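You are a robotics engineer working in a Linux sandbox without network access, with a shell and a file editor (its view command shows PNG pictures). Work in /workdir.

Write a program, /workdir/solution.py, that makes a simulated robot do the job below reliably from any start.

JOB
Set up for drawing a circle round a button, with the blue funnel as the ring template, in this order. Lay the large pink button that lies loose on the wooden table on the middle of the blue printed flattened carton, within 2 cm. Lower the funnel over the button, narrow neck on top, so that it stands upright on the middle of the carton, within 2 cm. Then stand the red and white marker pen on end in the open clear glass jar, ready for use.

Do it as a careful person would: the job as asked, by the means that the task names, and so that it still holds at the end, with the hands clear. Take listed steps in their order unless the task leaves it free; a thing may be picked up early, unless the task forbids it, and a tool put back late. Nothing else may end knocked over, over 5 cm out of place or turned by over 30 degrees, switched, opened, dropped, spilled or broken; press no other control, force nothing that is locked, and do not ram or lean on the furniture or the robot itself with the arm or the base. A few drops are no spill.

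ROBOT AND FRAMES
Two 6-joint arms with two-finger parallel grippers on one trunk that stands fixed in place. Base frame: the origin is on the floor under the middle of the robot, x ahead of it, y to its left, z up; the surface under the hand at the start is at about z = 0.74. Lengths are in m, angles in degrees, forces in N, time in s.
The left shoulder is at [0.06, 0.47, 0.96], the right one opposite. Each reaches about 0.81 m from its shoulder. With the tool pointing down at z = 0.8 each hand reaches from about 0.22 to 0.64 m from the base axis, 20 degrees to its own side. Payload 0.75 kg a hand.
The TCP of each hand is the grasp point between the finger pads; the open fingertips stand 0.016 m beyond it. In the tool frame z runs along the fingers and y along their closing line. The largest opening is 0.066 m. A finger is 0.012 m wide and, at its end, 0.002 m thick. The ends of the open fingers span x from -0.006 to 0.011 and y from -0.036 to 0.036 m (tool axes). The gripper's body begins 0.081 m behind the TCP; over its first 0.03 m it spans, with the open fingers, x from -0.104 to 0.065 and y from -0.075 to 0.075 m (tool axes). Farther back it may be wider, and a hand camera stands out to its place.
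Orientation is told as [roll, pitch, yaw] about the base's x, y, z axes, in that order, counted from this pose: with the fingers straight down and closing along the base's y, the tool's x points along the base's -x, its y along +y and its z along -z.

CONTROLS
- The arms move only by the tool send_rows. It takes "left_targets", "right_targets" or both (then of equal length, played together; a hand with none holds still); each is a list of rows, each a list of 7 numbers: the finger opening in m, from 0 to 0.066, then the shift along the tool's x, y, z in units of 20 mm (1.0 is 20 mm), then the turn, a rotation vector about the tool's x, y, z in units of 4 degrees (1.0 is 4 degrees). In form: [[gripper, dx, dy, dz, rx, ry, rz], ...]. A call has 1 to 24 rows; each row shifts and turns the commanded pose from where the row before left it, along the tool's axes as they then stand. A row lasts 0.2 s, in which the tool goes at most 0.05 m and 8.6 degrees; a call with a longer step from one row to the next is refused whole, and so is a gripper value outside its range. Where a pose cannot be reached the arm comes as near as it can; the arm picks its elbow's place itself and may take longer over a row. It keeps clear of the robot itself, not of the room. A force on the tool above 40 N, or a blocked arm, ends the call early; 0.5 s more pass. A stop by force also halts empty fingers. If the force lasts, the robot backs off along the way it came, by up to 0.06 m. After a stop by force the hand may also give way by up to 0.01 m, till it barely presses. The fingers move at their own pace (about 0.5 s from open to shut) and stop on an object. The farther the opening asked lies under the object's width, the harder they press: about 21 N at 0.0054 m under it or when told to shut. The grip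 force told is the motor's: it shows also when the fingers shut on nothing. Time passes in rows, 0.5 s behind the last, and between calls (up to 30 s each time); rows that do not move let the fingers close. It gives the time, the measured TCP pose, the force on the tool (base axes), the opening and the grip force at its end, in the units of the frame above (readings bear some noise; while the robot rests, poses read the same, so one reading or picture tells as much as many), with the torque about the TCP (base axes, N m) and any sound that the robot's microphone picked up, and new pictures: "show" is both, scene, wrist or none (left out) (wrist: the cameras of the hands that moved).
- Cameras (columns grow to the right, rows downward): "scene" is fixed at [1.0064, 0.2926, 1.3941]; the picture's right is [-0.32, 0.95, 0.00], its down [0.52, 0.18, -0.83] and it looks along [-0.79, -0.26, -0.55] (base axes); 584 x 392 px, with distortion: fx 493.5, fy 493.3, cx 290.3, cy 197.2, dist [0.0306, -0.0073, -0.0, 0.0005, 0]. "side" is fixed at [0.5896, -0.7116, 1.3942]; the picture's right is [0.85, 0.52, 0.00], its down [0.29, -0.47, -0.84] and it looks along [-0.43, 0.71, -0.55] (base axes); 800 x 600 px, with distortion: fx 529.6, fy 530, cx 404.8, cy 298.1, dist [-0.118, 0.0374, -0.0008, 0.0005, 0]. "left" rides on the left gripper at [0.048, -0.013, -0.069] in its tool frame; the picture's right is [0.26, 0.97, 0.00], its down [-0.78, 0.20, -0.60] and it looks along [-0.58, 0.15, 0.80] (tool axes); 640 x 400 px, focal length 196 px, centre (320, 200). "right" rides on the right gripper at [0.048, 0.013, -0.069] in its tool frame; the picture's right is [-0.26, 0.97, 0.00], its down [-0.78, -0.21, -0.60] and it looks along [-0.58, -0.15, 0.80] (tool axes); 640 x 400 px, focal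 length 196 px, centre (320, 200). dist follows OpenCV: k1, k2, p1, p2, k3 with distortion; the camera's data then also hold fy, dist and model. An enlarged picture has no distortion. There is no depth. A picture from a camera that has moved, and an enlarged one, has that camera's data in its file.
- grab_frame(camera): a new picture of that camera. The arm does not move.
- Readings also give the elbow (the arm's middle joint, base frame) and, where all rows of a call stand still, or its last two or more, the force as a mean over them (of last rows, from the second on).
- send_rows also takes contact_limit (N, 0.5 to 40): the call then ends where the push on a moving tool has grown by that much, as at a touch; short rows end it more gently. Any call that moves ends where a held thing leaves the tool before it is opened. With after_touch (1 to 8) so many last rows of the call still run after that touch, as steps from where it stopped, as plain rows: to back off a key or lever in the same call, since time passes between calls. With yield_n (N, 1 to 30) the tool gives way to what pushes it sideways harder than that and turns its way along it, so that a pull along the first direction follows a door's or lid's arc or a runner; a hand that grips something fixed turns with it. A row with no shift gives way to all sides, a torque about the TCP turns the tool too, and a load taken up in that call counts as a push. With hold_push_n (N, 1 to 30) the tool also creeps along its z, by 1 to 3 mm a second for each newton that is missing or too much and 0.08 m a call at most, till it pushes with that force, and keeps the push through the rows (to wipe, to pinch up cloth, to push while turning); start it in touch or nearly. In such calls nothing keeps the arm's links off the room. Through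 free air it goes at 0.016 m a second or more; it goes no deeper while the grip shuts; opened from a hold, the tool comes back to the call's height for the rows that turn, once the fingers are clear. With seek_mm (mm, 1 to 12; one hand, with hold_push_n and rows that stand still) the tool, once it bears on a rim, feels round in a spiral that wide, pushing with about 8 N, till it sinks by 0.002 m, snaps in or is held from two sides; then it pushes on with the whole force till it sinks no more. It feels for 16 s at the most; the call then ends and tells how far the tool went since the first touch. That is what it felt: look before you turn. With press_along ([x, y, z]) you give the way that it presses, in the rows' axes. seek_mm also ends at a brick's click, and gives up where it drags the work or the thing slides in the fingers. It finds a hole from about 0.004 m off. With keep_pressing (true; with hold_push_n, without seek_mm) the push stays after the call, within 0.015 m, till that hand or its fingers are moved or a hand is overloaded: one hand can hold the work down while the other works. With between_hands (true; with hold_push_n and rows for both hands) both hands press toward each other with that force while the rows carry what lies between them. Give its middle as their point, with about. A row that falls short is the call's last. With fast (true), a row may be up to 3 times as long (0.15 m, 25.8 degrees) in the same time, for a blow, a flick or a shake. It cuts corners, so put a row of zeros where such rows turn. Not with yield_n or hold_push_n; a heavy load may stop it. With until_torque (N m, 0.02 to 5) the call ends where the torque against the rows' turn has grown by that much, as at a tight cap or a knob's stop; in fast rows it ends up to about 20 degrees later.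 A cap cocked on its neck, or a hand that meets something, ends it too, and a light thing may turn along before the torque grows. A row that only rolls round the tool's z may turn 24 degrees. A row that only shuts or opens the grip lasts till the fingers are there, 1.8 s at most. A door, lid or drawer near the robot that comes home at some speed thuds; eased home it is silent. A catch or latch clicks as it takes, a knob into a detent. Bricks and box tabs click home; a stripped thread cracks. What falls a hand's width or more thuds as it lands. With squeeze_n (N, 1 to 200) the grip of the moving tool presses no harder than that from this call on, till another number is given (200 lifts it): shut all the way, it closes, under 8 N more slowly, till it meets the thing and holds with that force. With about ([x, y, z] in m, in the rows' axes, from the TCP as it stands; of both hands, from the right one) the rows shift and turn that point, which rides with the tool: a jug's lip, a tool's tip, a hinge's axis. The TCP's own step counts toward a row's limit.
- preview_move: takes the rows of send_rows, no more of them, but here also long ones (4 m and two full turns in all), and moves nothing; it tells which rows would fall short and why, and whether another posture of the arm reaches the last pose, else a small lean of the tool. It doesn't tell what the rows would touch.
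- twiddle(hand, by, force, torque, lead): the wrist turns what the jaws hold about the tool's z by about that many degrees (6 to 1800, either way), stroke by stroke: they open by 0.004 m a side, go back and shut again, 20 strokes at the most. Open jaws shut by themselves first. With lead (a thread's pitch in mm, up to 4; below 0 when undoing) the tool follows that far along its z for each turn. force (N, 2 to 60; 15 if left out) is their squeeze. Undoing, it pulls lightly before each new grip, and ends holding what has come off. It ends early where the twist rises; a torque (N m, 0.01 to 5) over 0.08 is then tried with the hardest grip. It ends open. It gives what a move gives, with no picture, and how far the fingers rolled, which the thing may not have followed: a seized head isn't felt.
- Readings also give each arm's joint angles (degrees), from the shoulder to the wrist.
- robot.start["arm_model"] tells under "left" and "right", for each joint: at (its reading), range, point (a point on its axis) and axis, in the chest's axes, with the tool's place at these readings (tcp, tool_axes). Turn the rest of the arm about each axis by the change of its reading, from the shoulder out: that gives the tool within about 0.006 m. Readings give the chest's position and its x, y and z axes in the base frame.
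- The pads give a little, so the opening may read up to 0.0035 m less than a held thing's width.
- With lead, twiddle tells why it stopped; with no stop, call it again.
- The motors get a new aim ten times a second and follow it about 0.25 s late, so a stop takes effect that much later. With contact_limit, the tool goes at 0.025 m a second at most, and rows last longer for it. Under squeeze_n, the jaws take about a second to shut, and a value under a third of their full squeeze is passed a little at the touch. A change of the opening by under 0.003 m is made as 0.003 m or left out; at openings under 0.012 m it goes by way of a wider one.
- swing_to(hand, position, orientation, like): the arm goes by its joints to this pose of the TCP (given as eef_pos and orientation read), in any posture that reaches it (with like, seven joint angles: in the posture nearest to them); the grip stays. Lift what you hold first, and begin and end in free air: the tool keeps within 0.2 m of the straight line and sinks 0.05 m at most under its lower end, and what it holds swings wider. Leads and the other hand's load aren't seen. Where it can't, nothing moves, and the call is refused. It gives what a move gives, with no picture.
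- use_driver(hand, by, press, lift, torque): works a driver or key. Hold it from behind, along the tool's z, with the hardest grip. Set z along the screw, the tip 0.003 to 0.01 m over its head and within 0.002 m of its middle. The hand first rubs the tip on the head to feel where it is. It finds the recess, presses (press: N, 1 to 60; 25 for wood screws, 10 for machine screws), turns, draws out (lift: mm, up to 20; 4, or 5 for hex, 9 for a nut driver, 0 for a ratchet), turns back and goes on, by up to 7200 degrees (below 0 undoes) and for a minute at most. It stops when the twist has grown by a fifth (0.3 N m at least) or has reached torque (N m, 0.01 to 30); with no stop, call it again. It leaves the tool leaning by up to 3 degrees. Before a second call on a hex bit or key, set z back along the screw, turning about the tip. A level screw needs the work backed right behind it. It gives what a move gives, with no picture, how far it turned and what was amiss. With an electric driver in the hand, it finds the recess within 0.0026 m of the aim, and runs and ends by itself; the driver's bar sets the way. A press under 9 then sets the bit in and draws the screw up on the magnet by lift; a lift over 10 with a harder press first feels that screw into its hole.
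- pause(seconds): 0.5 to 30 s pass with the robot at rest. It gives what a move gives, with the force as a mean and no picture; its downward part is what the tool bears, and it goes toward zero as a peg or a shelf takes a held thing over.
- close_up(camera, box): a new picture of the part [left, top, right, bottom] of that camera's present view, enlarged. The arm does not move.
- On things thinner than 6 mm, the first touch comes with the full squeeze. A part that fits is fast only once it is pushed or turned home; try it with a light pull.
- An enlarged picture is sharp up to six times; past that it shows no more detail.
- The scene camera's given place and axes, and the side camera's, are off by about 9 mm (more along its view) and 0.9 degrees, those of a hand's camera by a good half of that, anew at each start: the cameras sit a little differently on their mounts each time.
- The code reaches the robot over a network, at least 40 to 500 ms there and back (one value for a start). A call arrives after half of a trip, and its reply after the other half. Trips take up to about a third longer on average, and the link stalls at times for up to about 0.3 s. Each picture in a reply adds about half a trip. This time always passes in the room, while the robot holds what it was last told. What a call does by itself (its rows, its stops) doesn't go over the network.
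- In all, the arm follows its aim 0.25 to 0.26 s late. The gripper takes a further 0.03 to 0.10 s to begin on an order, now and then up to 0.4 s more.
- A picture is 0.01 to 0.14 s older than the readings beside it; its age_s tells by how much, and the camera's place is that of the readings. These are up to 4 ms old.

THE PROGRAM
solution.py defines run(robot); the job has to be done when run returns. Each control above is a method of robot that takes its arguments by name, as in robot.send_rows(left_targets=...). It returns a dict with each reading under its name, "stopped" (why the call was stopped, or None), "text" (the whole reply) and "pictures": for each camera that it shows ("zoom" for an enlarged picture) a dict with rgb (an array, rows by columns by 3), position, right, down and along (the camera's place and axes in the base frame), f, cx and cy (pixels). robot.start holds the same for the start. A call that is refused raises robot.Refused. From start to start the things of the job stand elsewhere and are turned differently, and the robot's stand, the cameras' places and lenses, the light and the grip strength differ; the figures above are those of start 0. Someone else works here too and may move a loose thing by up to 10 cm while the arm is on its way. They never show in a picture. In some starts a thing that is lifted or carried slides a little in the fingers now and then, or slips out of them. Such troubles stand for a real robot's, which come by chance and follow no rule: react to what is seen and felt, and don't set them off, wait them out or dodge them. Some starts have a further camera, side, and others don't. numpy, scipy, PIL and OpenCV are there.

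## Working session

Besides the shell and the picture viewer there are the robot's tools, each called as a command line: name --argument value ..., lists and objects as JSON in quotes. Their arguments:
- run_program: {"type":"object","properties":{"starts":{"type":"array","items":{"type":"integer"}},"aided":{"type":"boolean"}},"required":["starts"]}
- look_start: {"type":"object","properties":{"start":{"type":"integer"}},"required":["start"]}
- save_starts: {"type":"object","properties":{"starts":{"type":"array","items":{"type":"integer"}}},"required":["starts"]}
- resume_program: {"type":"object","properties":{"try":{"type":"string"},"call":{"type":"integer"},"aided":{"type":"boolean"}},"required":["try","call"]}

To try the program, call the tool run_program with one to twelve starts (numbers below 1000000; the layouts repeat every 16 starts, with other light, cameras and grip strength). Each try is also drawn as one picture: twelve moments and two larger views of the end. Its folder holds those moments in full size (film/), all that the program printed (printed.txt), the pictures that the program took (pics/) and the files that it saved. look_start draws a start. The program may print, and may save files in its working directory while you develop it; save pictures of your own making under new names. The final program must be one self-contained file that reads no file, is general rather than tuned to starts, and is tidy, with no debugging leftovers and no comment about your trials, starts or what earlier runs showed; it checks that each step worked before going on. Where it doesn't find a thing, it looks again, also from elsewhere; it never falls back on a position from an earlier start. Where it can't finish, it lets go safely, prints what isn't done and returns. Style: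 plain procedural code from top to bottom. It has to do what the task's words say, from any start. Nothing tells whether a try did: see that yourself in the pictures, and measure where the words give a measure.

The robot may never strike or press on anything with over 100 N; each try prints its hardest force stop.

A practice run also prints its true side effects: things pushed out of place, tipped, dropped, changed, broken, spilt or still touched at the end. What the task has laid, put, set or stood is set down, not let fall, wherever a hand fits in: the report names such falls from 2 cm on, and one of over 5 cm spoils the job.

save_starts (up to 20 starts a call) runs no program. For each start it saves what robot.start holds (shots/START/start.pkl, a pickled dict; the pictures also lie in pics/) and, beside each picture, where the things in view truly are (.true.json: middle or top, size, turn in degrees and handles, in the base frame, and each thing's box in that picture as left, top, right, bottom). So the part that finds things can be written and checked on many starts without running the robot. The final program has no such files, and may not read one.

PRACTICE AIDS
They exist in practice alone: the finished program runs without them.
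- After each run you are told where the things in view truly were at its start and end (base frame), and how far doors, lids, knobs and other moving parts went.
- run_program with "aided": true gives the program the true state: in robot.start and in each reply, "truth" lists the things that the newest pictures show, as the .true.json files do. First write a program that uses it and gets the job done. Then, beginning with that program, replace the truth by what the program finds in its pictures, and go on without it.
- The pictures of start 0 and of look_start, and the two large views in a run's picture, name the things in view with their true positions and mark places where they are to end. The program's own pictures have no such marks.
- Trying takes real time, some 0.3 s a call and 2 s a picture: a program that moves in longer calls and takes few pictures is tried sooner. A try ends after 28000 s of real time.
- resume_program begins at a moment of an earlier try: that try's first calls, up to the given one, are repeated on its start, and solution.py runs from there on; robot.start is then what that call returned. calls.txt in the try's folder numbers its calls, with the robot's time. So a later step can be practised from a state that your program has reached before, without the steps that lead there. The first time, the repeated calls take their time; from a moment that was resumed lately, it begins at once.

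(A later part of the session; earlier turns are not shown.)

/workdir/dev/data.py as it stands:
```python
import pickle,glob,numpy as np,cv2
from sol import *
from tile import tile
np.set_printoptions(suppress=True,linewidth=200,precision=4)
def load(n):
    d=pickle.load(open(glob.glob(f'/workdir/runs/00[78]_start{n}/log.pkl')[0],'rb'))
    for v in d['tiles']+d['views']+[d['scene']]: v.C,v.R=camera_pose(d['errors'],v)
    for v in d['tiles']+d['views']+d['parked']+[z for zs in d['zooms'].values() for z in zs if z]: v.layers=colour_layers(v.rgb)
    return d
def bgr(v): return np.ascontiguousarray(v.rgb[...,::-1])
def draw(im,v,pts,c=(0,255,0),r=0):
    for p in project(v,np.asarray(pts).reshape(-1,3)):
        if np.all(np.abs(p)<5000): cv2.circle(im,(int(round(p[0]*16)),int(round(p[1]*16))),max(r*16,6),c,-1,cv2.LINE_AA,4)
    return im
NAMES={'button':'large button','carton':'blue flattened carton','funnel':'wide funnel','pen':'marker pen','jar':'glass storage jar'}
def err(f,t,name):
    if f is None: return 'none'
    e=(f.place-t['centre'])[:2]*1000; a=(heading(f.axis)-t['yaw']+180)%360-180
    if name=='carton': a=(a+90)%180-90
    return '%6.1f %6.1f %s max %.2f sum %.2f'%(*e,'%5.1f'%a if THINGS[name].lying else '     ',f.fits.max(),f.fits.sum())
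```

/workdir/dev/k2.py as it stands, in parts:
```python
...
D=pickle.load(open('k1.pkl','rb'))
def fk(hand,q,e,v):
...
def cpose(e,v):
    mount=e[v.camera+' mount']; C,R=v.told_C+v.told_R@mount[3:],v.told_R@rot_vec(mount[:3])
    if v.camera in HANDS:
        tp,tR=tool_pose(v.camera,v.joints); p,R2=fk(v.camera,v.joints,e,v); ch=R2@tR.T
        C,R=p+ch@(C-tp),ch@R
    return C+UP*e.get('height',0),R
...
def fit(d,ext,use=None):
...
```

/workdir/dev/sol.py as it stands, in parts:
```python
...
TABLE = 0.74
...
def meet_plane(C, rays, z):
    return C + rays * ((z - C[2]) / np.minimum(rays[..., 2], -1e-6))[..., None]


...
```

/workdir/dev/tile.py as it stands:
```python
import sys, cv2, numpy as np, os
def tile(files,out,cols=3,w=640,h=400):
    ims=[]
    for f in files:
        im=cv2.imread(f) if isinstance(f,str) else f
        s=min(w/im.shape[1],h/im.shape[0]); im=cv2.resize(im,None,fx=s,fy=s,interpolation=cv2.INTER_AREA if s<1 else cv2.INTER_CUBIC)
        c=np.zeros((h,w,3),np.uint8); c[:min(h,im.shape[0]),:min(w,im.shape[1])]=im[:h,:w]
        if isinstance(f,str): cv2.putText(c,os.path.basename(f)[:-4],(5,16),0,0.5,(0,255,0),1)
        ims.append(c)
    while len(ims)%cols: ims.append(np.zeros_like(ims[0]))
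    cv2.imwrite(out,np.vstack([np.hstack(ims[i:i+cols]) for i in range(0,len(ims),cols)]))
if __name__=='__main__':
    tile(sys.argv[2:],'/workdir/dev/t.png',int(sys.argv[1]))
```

View /workdir/start0/pics/000_side.png

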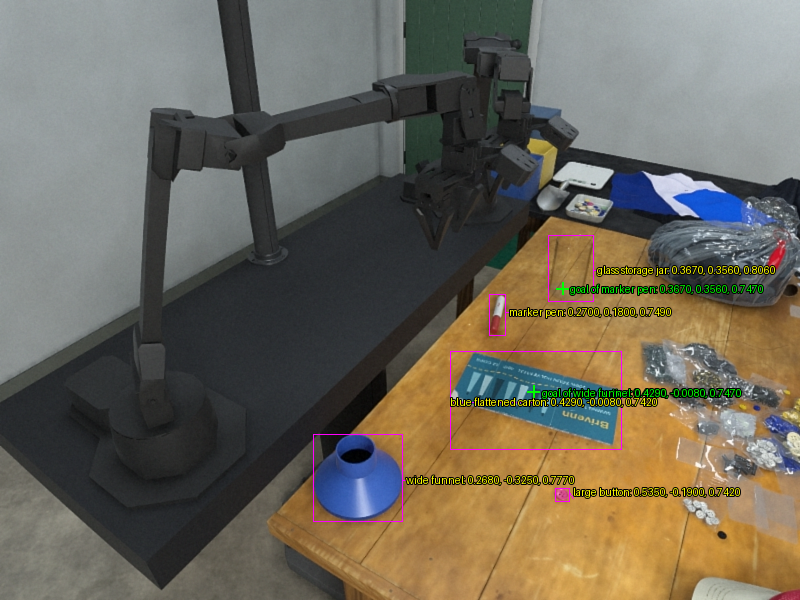

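```bash
cd /workdir; cat dev/k2.py; cat dev/tests/t3.py; cat dev/h1.py; ls runs/009_start32 runs/010_start17; cat runs/009_start32/printed.txt | cut -c1-330
```

```text
from data import *
import sys
D=pickle.load(open('k1.pkl','rb'))
def fk(hand,q,e,v):
    m=MIRROR[hand]; g=lambda k,n:e.get(hand+k,np.zeros(n))
    q=q+g(' joints',6)
    el,w,p,R=arm_frames(hand,q); rad=level(m*q[0])
    r=lambda a,b:(a-b)@rad
    com=w+.08*R[:,2]
    tau=np.array([0,(r(el,SHOULDER[hand])*.5+r((el+w)/2,SHOULDER[hand])*.5+r(com,SHOULDER[hand]))/.8-1,(r((el+w)/2,el)*.5+r(com,el))/.35-1,
        np.cross(R[:,2],-UP)@unit(w-el)*m, np.cross(R[:,2],-UP)@unit(np.cross(w-el,R[:,2])),0])
    mid=np.array([35,15,85,0,75,0])
    q=q+g(' sag',6)*tau+g(' gain',6)*(q-mid)/60+g(' lash',6)*np.sign(v.came)+g(' sin',6)*np.sin(np.radians(q-mid))+g(' cos',6)*(np.cos(np.radians(q-mid))-1)
    el,w,p,R=arm_frames(hand,q)
    L=g(' links',4); p=p+L[0]*unit(el-SHOULDER[hand])+L[1]*unit(w-el)+L[2]*rad+L[3]*np.cross(UP,rad)
    T=rot_vec(np.append(g(' tilt',2),0))
    return SHOULDER[hand]+T@(p-SHOULDER[hand])+g(' base',3),T@R
def cpose(e,v):
    mount=e[v.camera+' mount']; C,R=v.told_C+v.told_R@mount[3:],v.told_R@rot_vec(mount[:3])
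    if v.camera in HANDS:
        tp,tR=tool_pose(v.camera,v.joints); p,R2=fk(v.camera,v.joints,e,v); ch=R2@tR.T
        C,R=p+ch@(C-tp),ch@R
    return C+UP*e.get('height',0),R
EXT={'sag':[1e-6,.7,.7,1,1,1e-6],'gain':[.7]*6,'lash':[.3]*6,'links':[.003]*4,'tilt':[.7]*2,'base':[.006]*3,'sin':[1.]*6,'cos':[1.]*6}
def fit(d,ext,use=None):
    sp={k:v for k,v in ERROR_SPREADS.items()}
    for h in HANDS:
        sp[h+' joints']=np.array([2,1,1,3,3,3.])
        for k in ext: sp[h+' '+k]=np.array(EXT[k])
    S=np.concatenate(list(sp.values())); cuts=np.cumsum([len(v) for v in sp.values()])[:-1]
    E=lambda x:dict(zip(sp,np.split(x*S,cuts)))
    def mis(x,M):
        e=E(x); sC,sR=cpose(e,d['scene']); P=[]
        for v,rays,sr in M:
            C,R=cpose(e,v); P.append(meet_plane(C,rays@R.T,TABLE)-meet_plane(sC,sr@sR.T,TABLE))
        return np.concatenate(P)[:,:2]
    M=d['matches'] if use is None else [m for m in d['matches'] if use(m[0])]
    x=robust_fit(lambda x:mis(x,M),np.zeros(len(S)),(.02,.005,.002,.002))
    e=E(x); per=np.array([norm(mis(x,[m]).mean(0)) for m in d['matches']])*1000
    sC,sR=cpose(e,d['scene']); tie=np.array([(meet_plane(sC,r@sR.T,c[2])-c)[:2] for r,c in d['ties']])*1000
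    return e,per,tie,np.median(norm(mis(x,M)))*1000
if __name__=='__main__':
  for ext in eval(sys.argv[1]):
    o='%-28s'%'+'.join(ext)
    for n,d in D.items():
        e,per,tie,med=fit(d,ext)
        o+=' | med %.2f rms %.2f max %4.1f tie %4.1f'%(med,np.sqrt((per**2).mean()),per.max(),np.sqrt((tie**2).sum(1).mean()))
    print(o,flush=True)
QQ=np.array([[63, -10, 116, -41, 67, 7], [69, -35, 130, -20, 44, -21], [43, -20, 132, -3, 29, 34], [26, -15, 111, 8, 59, 90], [12, 10, 85, 9, 100, 83], [41, 22, 77, 30, 75, 65], [12, 10, 107, 34, 51, 48], [-10, -11, 121, 37, 73, 54], [-6, -14, 96, 40, 90, -44], [19, 19, 84, 39, 85, -61], [14, -20, 71, 19, 108, -38], [-3, 42, 48, 21, 104, 24], [60, 27, 51, -11, 92, 18], [45, 4, 56, -4, 109, 51], [12, 36, 57, 9, 108, 145], [21, -18, 143, 9, 21, 129], [27, -42, 130, -11, 57, -126], [60, -17, 99, -20, 78, -100], [51, 32, 61, 4, 74, -146], [6, 8, 44, 5, 115, -142], [37, 45, 44, -28, 98, -59], [35, 6, 108, 31, 50, -158],[35,42,52,0,60,0],[25,45,45,0,75,0],[50,35,50,0,75,0]],float)
def run(robot):
    robot=Rec(robot); extra={}
    try:
        s=new_state(robot)
        for h in HANDS: follow(s,h,joint_line(joints_now(s,h),PARKED))
        tiles=scene_tiles(s); views=[]
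        for h in HANDS:
            for q in list(QQ)+[PARKED]:
                q0=joints_now(s,h)
                follow(s,h,joint_line(q0,q),rest=2); v=grab(s,h); v.came=q-q0; views.append(v)
        truth={}
        for t in robot.start['truth']: truth.setdefault(t['name'],t)
        for v in tiles+views+[s.scene]: v.layers=None
        extra=dict(tiles=tiles,views=views,scene=s.scene,truth=truth,model=robot.start['arm_model'])
    finally:
        pickle.dump(extra,open('log.pkl','wb'))
_run=run
from data import *
import sys
L=pickle.load(open(sys.argv[1]+'/log.pkl','rb')); a,b=int(sys.argv[2]),int(sys.argv[3]); hand=sys.argv[4]
from scipy.spatial.transform import Rotation as Ro
def pose(r): return np.array(r[hand+'_eef_pos']), Ro.from_euler('xyz',r[hand+'_orientation'],degrees=True).as_matrix()@np.diag([-1,1,-1.])
np.set_printoptions(precision=2)
prev=None
for i,(n,k,r) in enumerate(L):
    if hand+'_joint angles' not in r: continue
    q=read_joints(r,hand)
    if a<=i<=b and n=='send_rows' and hand+'_targets' in k:
        rows=np.array(k[hand+'_targets']); p,R=tool_pose(hand,prev)
        for w in rows: p=p+R@w[1:4]*.02; R=R@rot_vec(w[4:]*4)
        c=joints_for(hand,p,R)
        print(i,'t %.1f'%r['t'],len(rows),'dcmd',None if c is None else c-prev,'dq',q-prev,'F',r[hand+'_ft_force'],bool(r['stopped']))
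    prev=q
runs/009_start32:
calls.txt
film
film.png
log.pkl
pics
printed.txt
solution.py

runs/010_start17:
calls.txt
film
film.png
log.pkl
pics
printed.txt
solution.py
misfit 0.0005 matches 10 height -0.6
   93 #40   notice carton True [ 0.4226 -0.0086  0.744 ] hd -172 moved -1.0 0.72
   93 #40   notice button True [ 0.5294 -0.1894  0.74  ] hd 0 moved -1.0 1.0
   93 #40   notice funnel True [ 0.262 -0.326  0.74 ] hd 0 moved -1.0 0.95
   93 #40   notice pen True [0.264  0.1793 0.749 ] hd -74 moved -1.0 0.98
   93 #40   notice jar True [0.36  0.355 0.74 ] hd 0 moved -1.0 0.83
   93 #46   notice button True [ 0.5289 -0.1901  0.74  ] hd 0 moved 0.9 [0.75 0.6  0.  ]
   93 #49 NEXT button button 210.4 funnel 355.3
  124 #56 lower right p [ 0.53   -0.1895  0.7571] az 30 tilt 10 flip 0 cost 1.0
  129 #58   STOP stopped in row 3 (right hand): the force on the tool changed by as much as was asked; the commanded pose now lies on the row's line, as far along as the tool got [ 0.529  -0.1904  0.7904]
  130 #59   STOP stopped in row 3 (right hand): the force on the tool changed by as much as was asked; the commanded pose now lies on the row's line, as far along as the tool got [ 0.5278 -0.1885  0.7855]
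       42:(-1.5 -2.2 -4.0|1) 30:(-1.0 -0.9 3.2|-1) 20:(-2.1 0.9 8.3|-2) left 28.3
Trying again: the fingers met something on their way to the button
  141 #68   notice button True [ 0.5288 -0.1897  0.74  ] hd 0 moved 0.5 [0.75 0.61 0.  ]
  141 #71 NEXT button button 210.2 funnel 354.0
  157 #78 lower right p [ 0.53   -0.1893  0.7571] az 30 tilt 10 flip 0 cost 1.0
  161 #80   STOP stopped in row 3 (right hand): the force on the tool changed by as much as was asked; the commanded pose now lies on the row's line, as far along as the tool got [ 0.5276 -0.1914  0.7882]
  163 #81   STOP stopped in row 3 (right hand): the force on the tool changed by as much as was asked; the commanded pose now lies on the row's line, as far along as the tool got [ 0.5293 -0.1903  0.7855]
       42:(-1.0 -0.2 -0.1|6) 30:(-2.4 -2.1 1.1|-2) 20:(-0.7 -1.0 8.4|-1) left 28.4
Trying again: the fingers met something on their way to the button
  174 #90   notice button True [ 0.5289 -0.1902  0.74  ] hd 0 moved 0.6 [0.75 0.65 0.  ]
  174 #93 NEXT button button 210.5 funnel 354.3
  190 #100 lower right p [ 0.53   -0.1893  0.7571] az 30 tilt 10 flip 0 cost 1.0
       42:(0.4 1.8 2.1|5) 30:(-0.0 1.6 -0.7|6) 20:(0.1 -0.5 -1.4|5) 12:(0.2 -0.4 -1.5|5) 5:(-0.3 -0.8 -1.8|5) -2:(0.5 -0.9 0.9|8) left -1.1
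  199 #107   fingers 0 0.0192 31.9 [ 0.531  -0.1899  0.7556]
  208 #113 lower right p [ 0.4235 -0.0066  0.7611] az 50 tilt 10 flip 0 cost 0.7
  213 #116   STOP stopped in row 2 (right hand): the force on the tool changed by as much as was asked; the commanded pose now lies on the row's line, as far along as the tool got [ 0.4216 -0.0078  0.7837]
  214 #117   STOP stopped in row 3 (right hand): the force on the tool changed by as much as was asked; the commanded pose now lies on the row's line, as far along as the tool got [ 0.4234 -0.0075  0.7848]
       42:(1.2 1.2 0.4|5) 30:(-1.7 -1.0 -0.6|6) 20:(-1.9 -1.3 2.5|-3) 12:(-0.1 -0.9 11.7|0) left 23.7
Trying again: the button met something on its way down
  218 #118   STOP stopped in row 10 (right hand): the held thing left the tool; the commanded pose is now the measured one [ 0.4298 -0.0598  0.814 ]
Traceback (most recent call last):
  File "solution.py", line 1164, in run
    try: _run(DEV.rec)
         ~~~~^^^^^^^^^
  File "solution.py", line 1110, in run
    clear_hands(s)
    ~~~~~~~~~~~^^^
  File "solution.py", line 1088, in clear_hands
    travel(s, plan.hand, plan.above)
    ~~~~~~^^^^^^^^^^^^^^^^^^^^^^^^^^
  File "solution.py", line 852, in travel
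    move(s, hand, path, step=0.02 if grip else 0.03, rest=2)
    ~~~~^^^^^^^^^^^^^^^^^^^^^^^^^^^^^^^^^^^^^^^^^^^^^^^^^^^^
  File "solution.py", line 831, in move
    raise Trouble(s.reply["stopped"])
<run_path>.Trouble: stopped in row 10 (right hand): the held thing left the tool; the commanded pose is now the measured one
```

```bash
cd /workdir/dev; cat k1.py; cat data.py; cat > k3.py <<'E'
from k2 import *
from scipy.optimize import least_squares
np.set_printoptions(precision=2,suppress=True,linewidth=200)
for n,d in D.items():
    e,per,tie,med=fit(d,['base','tilt'])
    print('start',n,'med',med)
    for k,v in e.items(): print('   ',k,v*(1000 if ('base' in k or k=='height') else np.array([1,1,1,1000,1000,1000]) if 'mount' in k else 1))
    sC,sR=cpose(e,d['scene'])
    if n not in (17,22): continue
    for (v,rays,sr),p in zip(d['matches'],per):
        pts=meet_plane(sC,sr@sR.T,TABLE)
        def mis(x):
            e2=dict(e); e2[v.camera+' joints']=e[v.camera+' joints']+x
            C,R=cpose(e2,v); return np.append(((meet_plane(C,rays@R.T,TABLE)-pts)[:,:2]/.0005).ravel(),x/1.0)
        x=least_squares(mis,np.zeros(6)).x
        e2=dict(e); e2[v.camera+' joints']=e[v.camera+' joints']+x
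        p0,R0=fk(v.camera,v.joints,e,v); p1,R1=fk(v.camera,v.joints,e2,v)
        print(v.camera[0],np.round(v.joints).astype(int),'per %.1f'%p,'dq',x,'dp',(p1-p0)*1000,'res %.2f'%(np.sqrt((mis(x)[:-6]**2).mean())*.5),'z %.2f tilt %.0f'%(p0[2],np.degrees(np.arccos(-R0[2,2]))))
E
OMP_NUM_THREADS=1 python3 k3.py
```

```text
from data import *
import sys
out={}
for n in (17,18,22,25):
    d=pickle.load(open(f'/workdir/runs/010_start{n}/log.pkl','rb'))
    s=SimpleNamespace(matches=[],errors={k:np.zeros_like(v) for k,v in ERROR_SPREADS.items()},scene=d['scene'],things={})
    for v in d['tiles']+d['views']: v.layers=colour_layers(v.rgb)
    for it in range(2):
        make_map(s,d['tiles']); s.matches=[]
        for v in d['views']: register(s,v)
        m=adjust_errors(s)
        for v in d['tiles']+d['views']+[s.scene]: v.C,v.R=camera_pose(s.errors,v)
        print(n,len(s.matches),m)
    # scene rays to things
    ties=[]
    for k in ('carton','button','funnel','pen'):
        c=np.array(d['truth'][NAMES[k]]['centre']); f=find_resting(s,d['tiles'],k,square(c,.06))
        ties.append(((f.place-s.scene.C)@s.scene.R,at_height(c,f.place[2])))
    for v in d['tiles']+d['views']+[s.scene]: v.layers=v.rgb=None
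    out[n]=dict(matches=s.matches,errors=s.errors,scene=s.scene,ties=ties,model=d['model'])
pickle.dump(out,open('k1.pkl','wb'))
import pickle,glob,numpy as np,cv2
from sol import *
from tile import tile
np.set_printoptions(suppress=True,linewidth=200,precision=4)
def load(n):
    d=pickle.load(open(glob.glob(f'/workdir/runs/00[78]_start{n}/log.pkl')[0],'rb'))
    for v in d['tiles']+d['views']+[d['scene']]: v.C,v.R=camera_pose(d['errors'],v)
    for v in d['tiles']+d['views']+d['parked']+[z for zs in d['zooms'].values() for z in zs if z]: v.layers=colour_layers(v.rgb)
    return d
def bgr(v): return np.ascontiguousarray(v.rgb[...,::-1])
def draw(im,v,pts,c=(0,255,0),r=0):
    for p in project(v,np.asarray(pts).reshape(-1,3)):
        if np.all(np.abs(p)<5000): cv2.circle(im,(int(round(p[0]*16)),int(round(p[1]*16))),max(r*16,6),c,-1,cv2.LINE_AA,4)
    return im
NAMES={'button':'large button','carton':'blue flattened carton','funnel':'wide funnel','pen':'marker pen','jar':'glass storage jar'}
def err(f,t,name):
    if f is None: return 'none'
    e=(f.place-t['centre'])[:2]*1000; a=(heading(f.axis)-t['yaw']+180)%360-180
    if name=='carton': a=(a+90)%180-90
    return '%6.1f %6.1f %s max %.2f sum %.2f'%(*e,'%5.1f'%a if THINGS[name].lying else '     ',f.fits.max(),f.fits.sum())
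start 17 med 0.5243771498062496
    height [-0.85]
    scene mount [-0.28  0.45 -0.25 -3.31  0.27 14.27]
    right mount [-0.49  0.05 -0.02  2.17 -1.6   0.18]
    left mount [ 0.1   0.03 -0.05  2.17  1.13 -3.81]
    right joints [ 1.25  0.33  0.17 -3.91 -2.02  0.65]
    left joints [-0.14  0.13 -0.9  -0.33 -1.18  0.46]
    right base [4.32 1.11 2.16]
    right tilt [-0.15 -0.35]
    left base [ 1.32 -3.96 -0.28]
    left tilt [-0.12  0.27]
r [ 62 -10 116 -41  67   6] per 0.8 dq [-0.19  0.04  0.06  0.04 -0.17 -0.04] dp [ 0.74 -0.45 -0.64] res 0.30 z 1.04 tilt 43
r [ 70 -35 130 -21  44 -20] per 0.5 dq [-0.23 -0.31  0.16  0.39 -0.06 -0.45] dp [-0.03 -1.23  0.24] res 0.48 z 1.08 tilt 48
r [ 43 -20 132  -2  29  34] per 0.6 dq [ 0.03 -0.11  0.29 -0.07 -0.3   0.1 ] dp [-0.59 -0.3  -0.71] res 0.35 z 1.00 tilt 41
r [ 26 -15 111   8  60  90] per 0.1 dq [-0.05 -0.33  0.51  0.06 -0.4  -0.08] dp [-0.98 -0.71 -0.75] res 0.34 z 1.05 tilt 26
r [ 12  10  84   9 100  83] per 0.1 dq [-0.71  0.39 -0.36  0.44  0.26 -0.7 ] dp [ 1.85 -2.73 -0.55] res 0.41 z 1.03 tilt 14
r [42 22 77 29 74 66] per 0.4 dq [-0.13  0.26 -0.47  0.07  0.38  0.02] dp [1.13 0.06 0.39] res 0.32 z 0.99 tilt 25
r [ 12  11 107  35  51  47] per 0.1 dq [-0.01  0.    0.    0.02  0.01 -0.03] dp [-0.03 -0.01 -0.02] res 0.29 z 0.93 tilt 28
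r [-11 -11 121  37  74  53] per 0.0 dq [-0.24  0.16  0.2   0.24 -0.12 -0.41] dp [ 0.07 -0.62 -1.4 ] res 0.40 z 1.00 tilt 32
r [ -6 -14  96  40  90 -44] per 0.5 dq [-0.26 -0.23  0.48  0.17 -0.11 -0.4 ] dp [-0.95 -0.86 -1.07] res 0.48 z 1.15 tilt 37
r [ 19  19  83  38  85 -60] per 0.3 dq [-0.1  -0.11  0.26  0.06 -0.13 -0.27] dp [-0.2  -0.73 -0.38] res 0.40 z 1.00 tilt 34
r [ 13 -20  72  19 108 -39] per 0.3 dq [-0.13 -0.25  0.37  0.08 -0.18 -0.14] dp [-0.57 -0.41 -0.58] res 0.59 z 1.27 tilt 26
r [ -3  43  47  22 104  24] per 0.3 dq [ 0.27 -0.58  0.63 -0.33 -0.36  0.18] dp [-1.    1.45  1.67] res 0.26 z 0.95 tilt 22
r [ 61  30  48 -12  94  19] per 0.4 dq [ 0.01  0.15 -0.31 -0.03  0.21  0.01] dp [0.14 0.19 0.26] res 0.47 z 1.07 tilt 19
r [ 44   3  57  -3 108  51] per 0.2 dq [ 0.26  0.18 -0.32 -0.18  0.21  0.19] dp [-0.6   1.13  0.39] res 0.46 z 1.21 tilt 15
r [ 12  36  56  10 109 145] per 0.2 dq [-0.13  0.27 -0.33  0.13  0.22 -0.08] dp [ 0.63 -0.51 -0.55] res 0.49 z 0.97 tilt 20
r [ 21 -18 143   9  21 129] per 0.1 dq [-0.41 -0.01  0.43  1.51 -0.58 -1.68] dp [-0.35 -1.01 -1.31] res 0.44 z 0.93 tilt 36
r [  28  -42  130  -12   58 -125] per 0.8 dq [ 0.1  -0.19  0.51 -0.18 -0.48  0.37] dp [-0.33  0.02 -1.78] res 0.41 z 1.08 tilt 40
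r [  60  -16   99  -20   78 -100] per 0.2 dq [ 0.04 -0.24  0.36 -0.07 -0.18  0.11] dp [-0.52 -0.75 -0.58] res 0.32 z 1.14 tilt 32
r [  51   32   61    4   74 -146] per 0.1 dq [-0.05 -0.26  0.46  0.02 -0.31 -0.06] dp [-0.12 -0.83 -0.05] res 0.47 z 0.97 tilt 15
r [   5    9   43    6  116 -142] per 0.8 dq [ 0.12 -0.08 -0.01 -0.11  0.09  0.04] dp [-0.76  0.4   0.54] res 0.46 z 1.24 tilt 15
r [ 37  46  43 -28  98 -59] per 0.5 dq [ 0.1   0.18 -0.28 -0.11  0.15  0.08] dp [-0.04  0.78 -0.05] res 0.38 z 0.97 tilt 33
r [  35    6  108   31   50 -158] per 0.4 dq [ 0.04 -0.15  0.19 -0.07 -0.18  0.03] dp [-0.36 -0.31  0.09] res 0.44 z 0.95 tilt 28
r [35 43 50  0 62  0] per 0.3 dq [-0.14  0.36 -0.68  0.25  0.43 -0.3 ] dp [ 1.18 -0.19 -0.08] res 0.37 z 0.95 tilt 27
r [25 45 45  0 75  0] per 0.4 dq [ 0.04  0.11 -0.02  0.01 -0.17  0.01] dp [ 0.34  0.66 -0.88] res 0.33 z 0.94 tilt 18
r [50 35 51  0 75  0] per 0.5 dq [-0.02 -0.05  0.13  0.01 -0.08 -0.04] dp [ 0.   -0.22 -0.21] res 0.48 z 1.00 tilt 21
r [ 56 -45 122  -1  79   1] per 2.4 dq [-0.   -0.15  0.2   0.08 -0.27  0.03] dp [-0.2   0.21 -0.41] res 0.39 z 1.10 tilt 26
l [ 63  -9 115 -40  67   6] per 0.7 dq [ 0.11 -0.16  0.34 -0.18 -0.1   0.32] dp [-0.74  0.68 -0.65] res 0.41 z 1.03 tilt 39
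l [ 69 -35 130 -21  44 -20] per 0.6 dq [ 0.1  -0.06 -0.1   0.01  0.19  0.07] dp [-0.46  0.09  0.64] res 0.55 z 1.08 tilt 46
l [ 43 -20 132  -2  29  33] per 0.5 dq [ 0.03  0.05 -0.01  0.03 -0.02 -0.05] dp [-0.06 -0.25 -0.24] res 0.40 z 1.00 tilt 41
l [ 26 -15 111   8  59  90] per 0.3 dq [-0.14  0.02  0.04  0.13 -0.03 -0.13] dp [ 0.27  0.45 -0.34] res 0.48 z 1.06 tilt 28
l [ 12  10  85   9 100  83] per 0.2 dq [ 0.08 -0.19  0.22 -0.04 -0.16  0.02] dp [-0.62 -0.26  0.08] res 0.38 z 1.03 tilt 16
l [41 22 76 30 76 65] per 0.1 dq [-0.12  0.06 -0.02  0.09  0.06 -0.14] dp [ 0.57  0.47 -0.24] res 0.28 z 1.00 tilt 30
l [ 12  10 108  35  51  47] per 0.3 dq [-0.14  0.02 -0.07  0.09  0.18 -0.12] dp [0.23 0.63 0.35] res 0.49 z 0.94 tilt 31
l [-10 -11 121  37  73  54] per 0.3 dq [-0.14 -0.04  0.16  0.15 -0.04 -0.22] dp [-0.3   0.29 -0.32] res 0.44 z 1.00 tilt 35
l [ -6 -14  96  40  90 -44] per 0.4 dq [-0.05 -0.16  0.21  0.04 -0.04 -0.1 ] dp [-0.72  0.08 -0.22] res 0.29 z 1.16 tilt 41
l [ 19  19  83  38  85 -61] per 0.6 dq [ 0.04 -0.12  0.08 -0.04 -0.08  0.12] dp [-0.24 -0.07  0.38] res 0.31 z 1.00 tilt 38
l [ 13 -20  71  19 109 -39] per 0.1 dq [-0.11 -0.17  0.2   0.05 -0.06 -0.1 ] dp [-0.53  0.42 -0.19] res 0.45 z 1.28 tilt 28
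l [ -3  42  48  21 104  24] per 0.4 dq [ 0.01 -0.03  0.1  -0.07 -0.07  0.02] dp [-0.09  0.12 -0.3 ] res 0.24 z 0.96 tilt 24
l [ 60  30  48 -12  94  18] per 0.3 dq [-0.03  0.02 -0.12  0.02  0.1  -0.06] dp [0.16 0.15 0.41] res 0.36 z 1.06 tilt 16
l [ 45   3  57  -3 108  51] per 0.3 dq [ 0.14 -0.57  0.8  -0.09 -0.36  0.02] dp [-1.78  0.88 -0.14] res 0.47 z 1.21 tilt 14
l [ 12  37  55  10 109 145] per 0.6 dq [ 0.06  0.3  -0.38 -0.11  0.22  0.08] dp [ 0.52 -0.24 -0.67] res 0.50 z 0.97 tilt 22
l [ 21 -18 143  10  22 128] per 0.4 dq [-0.09  0.01  0.13  0.33 -0.23 -0.39] dp [ 0.    0.25 -0.42] res 0.35 z 0.93 tilt 36
l [  28  -42  130  -12   58 -124] per 0.2 dq [ 0.15  0.18 -0.29 -0.1   0.24  0.16] dp [ 0.32 -0.5   0.9 ] res 0.52 z 1.08 tilt 38
l [ 61 -17  99 -21  78 -99] per 0.3 dq [ 0.37  0.06 -0.16 -0.27  0.24  0.23] dp [-1.06 -0.78  0.75] res 0.44 z 1.14 tilt 30
l [  51   32   61    4   74 -147] per 0.6 dq [ 0.2  -0.05  0.03 -0.34 -0.05  0.16] dp [-0.67 -0.55  0.23] res 0.37 z 0.97 tilt 15
l [   5    8   44    6  115 -142] per 0.3 dq [-0.01  0.47 -0.95  0.02  0.58  0.09] dp [0.46 0.07 1.07] res 0.30 z 1.24 tilt 15
l [ 38  45  43 -28  98 -59] per 0.1 dq [-0.01  0.47 -0.9  -0.02  0.55 -0.25] dp [ 0.54 -0.38  0.2 ] res 0.30 z 0.96 tilt 29
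l [  35    6  108   31   50 -158] per 0.0 dq [-0.16  0.21 -0.37  0.04  0.39 -0.07] dp [1.1  0.11 0.36] res 0.37 z 0.96 tilt 31
l [35 42 51  0 61  0] per 0.3 dq [-0.01  0.45 -0.92  0.07  0.63 -0.09] dp [ 0.78 -0.63  0.24] res 0.26 z 0.95 tilt 27
l [25 44 47  0 74  0] per 0.1 dq [-0.02  0.17 -0.33  0.03  0.23 -0.09] dp [ 0.31 -0.02  0.04] res 0.39 z 0.94 tilt 17
l [50 36 50 -1 75  0] per 0.1 dq [-0.    0.43 -0.93 -0.    0.67 -0.05] dp [ 0.53 -0.55  0.66] res 0.41 z 1.01 tilt 21
l [ 56 -45 121   0  80   1] per 0.5 dq [ 0.13 -0.06  0.22 -0.08 -0.23  0.1 ] dp [-0.08 -0.26 -0.89] res 0.37 z 1.11 tilt 26
start 18 med 0.6732412296010607
    height [0.19]
    scene mount [-0.18  0.88  0.58 -0.41  5.52 -5.78]
    right mount [ 0.57 -0.18 -0.15  0.54  2.56 -1.18]
    left mount [-0.54 -0.27 -0.08 -2.48 -7.37 -1.23]
    right joints [ 0.2  -0.12 -0.15 -0.96  0.29 -0.82]
    left joints [ 1.98  0.57 -0.34 -6.21 -3.92 -2.05]
    right base [ 5.11  3.1  -0.25]
    right tilt [-0.1   0.22]
    left base [-9.59 -2.77  0.85]
    left tilt [-0.01 -0.25]
start 22 med 0.7869381978302027
    height [0.06]
    scene mount [-0.29  0.48 -0.13 -3.86  0.06  3.17]
    right mount [-0.12 -0.11  0.06 -7.35  4.44  5.01]
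    left mount [-0.35  0.13  0.06  6.4  -3.35  4.75]
    right joints [-1.5   0.17 -0.86  4.01  3.74 -0.47]
    left joints [ 1.3  -0.05 -0.39 -3.15 -1.73  0.91]
    right base [ 8.   -1.02  0.32]
    right tilt [0.39 0.43]
    left base [-5.94  2.54  1.08]
    left tilt [0.41 0.33]
r [ 63 -10 116 -41  67   7] per 3.3 dq [-0.21  0.15  0.12  0.02 -0.14  0.02] dp [ 0.76 -0.73 -1.56] res 0.35 z 1.03 tilt 35
r [ 69 -35 130 -20  44 -21] per 1.8 dq [-0.45 -0.33  0.52  0.57 -0.54 -0.6 ] dp [ 0.11 -1.19 -1.36] res 0.40 z 1.07 tilt 40
r [ 43 -20 132  -2  29  34] per 1.4 dq [-0.3  -0.1   0.19  0.76 -0.17 -0.87] dp [-0.02 -0.59 -0.29] res 0.44 z 0.99 tilt 36
r [ 26 -15 111   8  59  90] per 0.3 dq [-0.5   0.17 -0.05  0.51  0.06 -0.62] dp [ 1.2  -1.13 -0.46] res 0.36 z 1.06 tilt 25
r [ 12  10  85   9 100  83] per 0.3 dq [-0.51  0.08  0.19  0.35 -0.13 -0.4 ] dp [ 0.61 -1.84 -1.16] res 0.32 z 1.04 tilt 23
r [41 22 77 30 75 65] per 0.3 dq [-0.39  0.46 -0.55  0.23  0.52 -0.33] dp [ 2.57 -0.98 -0.52] res 0.49 z 1.00 tilt 34
r [ 12  10 107  35  51  48] per 0.4 dq [-0.38  0.31 -0.32  0.26  0.47 -0.35] dp [ 1.2  -1.43 -0.23] res 0.38 z 0.94 tilt 34
r [-10 -11 121  38  73  54] per 0.6 dq [-0.09  0.23  0.21  0.22 -0.15 -0.25] dp [ 0.19 -0.01 -1.72] res 0.35 z 1.01 tilt 41
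r [ -6 -14  96  40  90 -44] per 0.6 dq [-0.04 -0.16  0.26  0.02 -0.07 -0.07] dp [-0.69 -0.03 -0.5 ] res 0.37 z 1.17 tilt 44
r [ 19  19  84  38  85 -61] per 0.2 dq [-0.12  0.03 -0.16 -0.04  0.24 -0.08] dp [ 0.32 -0.93  0.59] res 0.29 z 1.02 tilt 44
r [ 13 -20  71  19 108 -39] per 2.0 dq [-0.05 -0.11  0.04  0.14  0.04  0.04] dp [-0.78  0.03  0.34] res 0.48 z 1.27 tilt 26
r [ -3  42  47  22 104  24] per 1.1 dq [ 0.05  0.43 -1.02 -0.09  0.73  0.14] dp [ 0.51 -0.27  1.15] res 0.31 z 0.97 tilt 31
r [ 60  28  50 -12  93  18] per 1.1 dq [-0.16  0.51 -0.93  0.06  0.59 -0.19] dp [1.51 0.21 0.28] res 0.40 z 1.07 tilt 9
r [ 44   4  57  -3 109  51] per 0.5 dq [-0.1   0.24 -0.15  0.1  -0.01 -0.07] dp [ 1.06  0.58 -0.76] res 0.53 z 1.21 tilt 8
r [ 12  36  57  10 108 145] per 0.7 dq [-0.53  0.47 -0.46  0.33  0.34 -0.38] dp [ 1.52 -2.99 -1.19] res 0.51 z 0.97 tilt 28
r [ 21 -18 143  10  21 128] per 1.3 dq [-0.34 -0.03  0.62  1.74 -0.8  -1.83] dp [-0.73 -0.34 -1.75] res 0.35 z 0.93 tilt 32
r [  27  -42  130  -12   57 -125] per 2.0 dq [-0.06 -0.47  0.66  0.05 -0.53  0.18] dp [-1.03 -0.46 -1.66] res 0.35 z 1.07 tilt 32
r [  60  -17   99  -20   78 -100] per 0.5 dq [ 0.22 -0.53  0.95 -0.2  -0.55  0.34] dp [-1.51 -1.2  -2.12] res 0.50 z 1.13 tilt 23
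r [  51   32   60    4   74 -146] per 0.7 dq [-0.18 -0.29  0.46  0.05 -0.26 -0.26] dp [ 0.7  -1.56  0.3 ] res 0.37 z 0.98 tilt 13
r [   5   10   42    6  116 -143] per 0.8 dq [-0.06 -0.38  0.54 -0.   -0.21 -0.16] dp [-1.14 -0.42  0.12] res 0.45 z 1.24 tilt 12
r [ 37  46  43 -28  99 -59] per 0.5 dq [ 0.05  0.2  -0.39 -0.15  0.17 -0.16] dp [0.46 0.44 0.31] res 0.32 z 0.96 tilt 26
r [  35    6  108   31   49 -158] per 0.8 dq [-0.21 -0.27  0.39  0.17 -0.12 -0.32] dp [-0.25 -1.72  0.  ] res 0.37 z 0.97 tilt 33
r [35 42 52  0 61  0] per 0.9 dq [-0.06  0.25 -0.52  0.04  0.29 -0.19] dp [0.99 0.02 0.33] res 0.50 z 0.94 tilt 23
r [25 46 44  0 76  0] per 0.6 dq [-0.    0.04 -0.2  -0.06  0.11 -0.16] dp [ 0.31 -0.09  0.69] res 0.34 z 0.94 tilt 13
r [50 35 52  0 74  0] per 1.0 dq [-0.03  0.27 -0.56 -0.05  0.39 -0.03] dp [0.73 0.08 0.31] res 0.36 z 1.00 tilt 17
r [ 57 -45 122  -1  79   2] per 5.4 dq [-0.59 -0.22  0.55  0.52 -0.73 -0.61] dp [ 0.65  0.55 -1.74] res 0.47 z 1.10 tilt 21
l [ 63 -10 116 -41  67   7] per 0.9 dq [ 0.23  0.01  0.21 -0.25  0.08  0.47] dp [-0.86  0.05 -0.72] res 0.42 z 1.03 tilt 42
l [ 69 -35 130 -21  44 -20] per 0.2 dq [ 0.09 -0.43  0.6  -0.29 -0.32  0.4 ] dp [-0.73  1.51 -1.26] res 0.35 z 1.08 tilt 47
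l [ 42 -20 132  -1  29  32] per 0.4 dq [ 0.21  0.1  -0.14 -0.4   0.11  0.55] dp [-0.14 -0.81  0.15] res 0.57 z 1.00 tilt 41
l [ 26 -15 111   8  59  90] per 0.2 dq [-0.03  0.08 -0.06  0.02  0.03  0.03] dp [ 0.3  -0.04 -0.13] res 0.27 z 1.06 tilt 27
l [ 12  10  85   9 100  83] per 0.2 dq [-0.06  0.01 -0.06  0.05  0.04 -0.04] dp [0.15 0.14 0.23] res 0.45 z 1.02 tilt 14
l [41 22 77 30 75 65] per 0.2 dq [-0.09  0.06 -0.06  0.1   0.06 -0.12] dp [ 0.47  0.23 -0.11] res 0.32 z 0.99 tilt 27
l [ 12  10 107  34  51  48] per 0.2 dq [-0.09 -0.07  0.18  0.23 -0.14 -0.28] dp [-0.17  0.39 -0.12] res 0.39 z 0.93 tilt 29
l [-10 -11 121  37  73  54] per 0.2 dq [ 0.04 -0.06  0.1   0.02 -0.09 -0.01] dp [-0.23 -0.25 -0.21] res 0.53 z 1.00 tilt 32
l [ -6 -14  96  40  90 -44] per 0.1 dq [ 0.05  0.26 -0.37 -0.05  0.16  0.18] dp [ 0.97 -0.07  0.5 ] res 0.44 z 1.15 tilt 38
l [ 19  19  84  39  85 -61] per 0.4 dq [ 0.06 -0.02 -0.06 -0.06  0.04  0.19] dp [-0.16 -0.25  0.3 ] res 0.36 z 1.00 tilt 35
l [ 14 -19  70  19 109 -38] per 0.2 dq [ 0.09 -0.47  0.46 -0.09 -0.16  0.02] dp [-1.96  0.39 -0.12] res 0.69 z 1.27 tilt 26
l [ -3  42  47  22 104  24] per 0.3 dq [-0.02 -0.16  0.23 -0.04 -0.1  -0.14] dp [-0.37  0.23  0.23] res 0.40 z 0.96 tilt 22
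l [ 61  28  50 -12  93  18] per 0.7 dq [-0.1   0.04 -0.21  0.06  0.17 -0.16] dp [0.56 0.42 0.71] res 0.40 z 1.06 tilt 18
l [ 44   4  56  -3 109  51] per 0.5 dq [ 0.43 -0.43  0.63 -0.28 -0.26  0.3 ] dp [-2.33 -0.34 -0.16] res 0.52 z 1.21 tilt 14
l [ 12  37  56  10 109 145] per 0.1 dq [-0.06  0.25 -0.39  0.05  0.25 -0.05] dp [ 0.65  0.24 -0.09] res 0.48 z 0.97 tilt 20
l [ 21 -19 143   8  22 130] per 0.1 dq [ 0.04  0.01  0.26 -0.09 -0.4   0.06] dp [-0.36  0.13 -0.91] res 0.41 z 0.93 tilt 36
l [  28  -42  130  -12   58 -125] per 0.5 dq [ 0.34 -0.04 -0.11 -0.31  0.23  0.43] dp [-0.45 -0.42  0.77] res 0.37 z 1.08 tilt 39
l [  61  -17   99  -21   78 -100] per 1.0 dq [ 0.05  0.29 -0.5   0.06  0.4  -0.06] dp [ 0.08 -0.85  0.95] res 0.37 z 1.14 tilt 32
l [  51   33   60    4   75 -146] per 0.1 dq [-0.04  0.17 -0.31  0.05  0.22 -0.04] dp [ 0.43 -0.22  0.1 ] res 0.24 z 0.97 tilt 15
l [   5    8   45    6  114 -143] per 0.2 dq [ 0.11  0.41 -0.99 -0.11  0.61  0.04] dp [ 0.07 -0.36  1.66] res 0.44 z 1.24 tilt 15
l [ 37  45  43 -28  98 -60] per 0.4 dq [-0.02  0.67 -1.28 -0.04  0.68 -0.41] dp [ 1.04 -0.65  0.19] res 0.30 z 0.97 tilt 32
l [  35    6  108   31   49 -158] per 0.5 dq [ 0.06 -0.15 -0.18 -0.41  0.3   0.33] dp [-0.13  0.29  1.51] res 0.33 z 0.95 tilt 29
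l [35 42 52  0 60  0] per 0.4 dq [-0.03  0.25 -0.54  0.12  0.41 -0.15] dp [ 0.42 -0.28  0.18] res 0.27 z 0.95 tilt 28
l [25 45 45  0 75  0] per 0.4 dq [-0.04  0.3  -0.59  0.11  0.36 -0.22] dp [ 0.62 -0.18  0.06] res 0.38 z 0.94 tilt 17
l [50 35 50  0 75  0] per 0.2 dq [-0.    0.36 -0.78  0.02  0.55 -0.06] dp [ 0.47 -0.55  0.6 ] res 0.38 z 1.01 tilt 21
l [ 55 -45 122   0  80   0] per 1.2 dq [ 0.57  0.05  0.11 -0.32 -0.21  0.66] dp [-0.48 -1.14 -0.51] res 0.50 z 1.11 tilt 26
start 25 med 0.5481363514433679
    height [-0.19]
    scene mount [-0.42  0.11 -0.16  4.73  0.71  0.67]
    right mount [ 0.1   0.1   0.02  2.03 -2.03 -2.18]
    left mount [  0.25   0.27   0.13   0.69  -5.73 -12.17]
    right joints [ 1.46 -0.32 -0.27 -3.84 -1.92 -1.3 ]
    left joints [ 0.81 -0.06 -0.12 -3.7   1.39  0.73]
    right base [-4.14  0.96  0.3 ]
    right tilt [-0.13  0.43]
    left base [ 2.   -2.54 -0.53]
    left tilt [ 0.27 -0.02]
```

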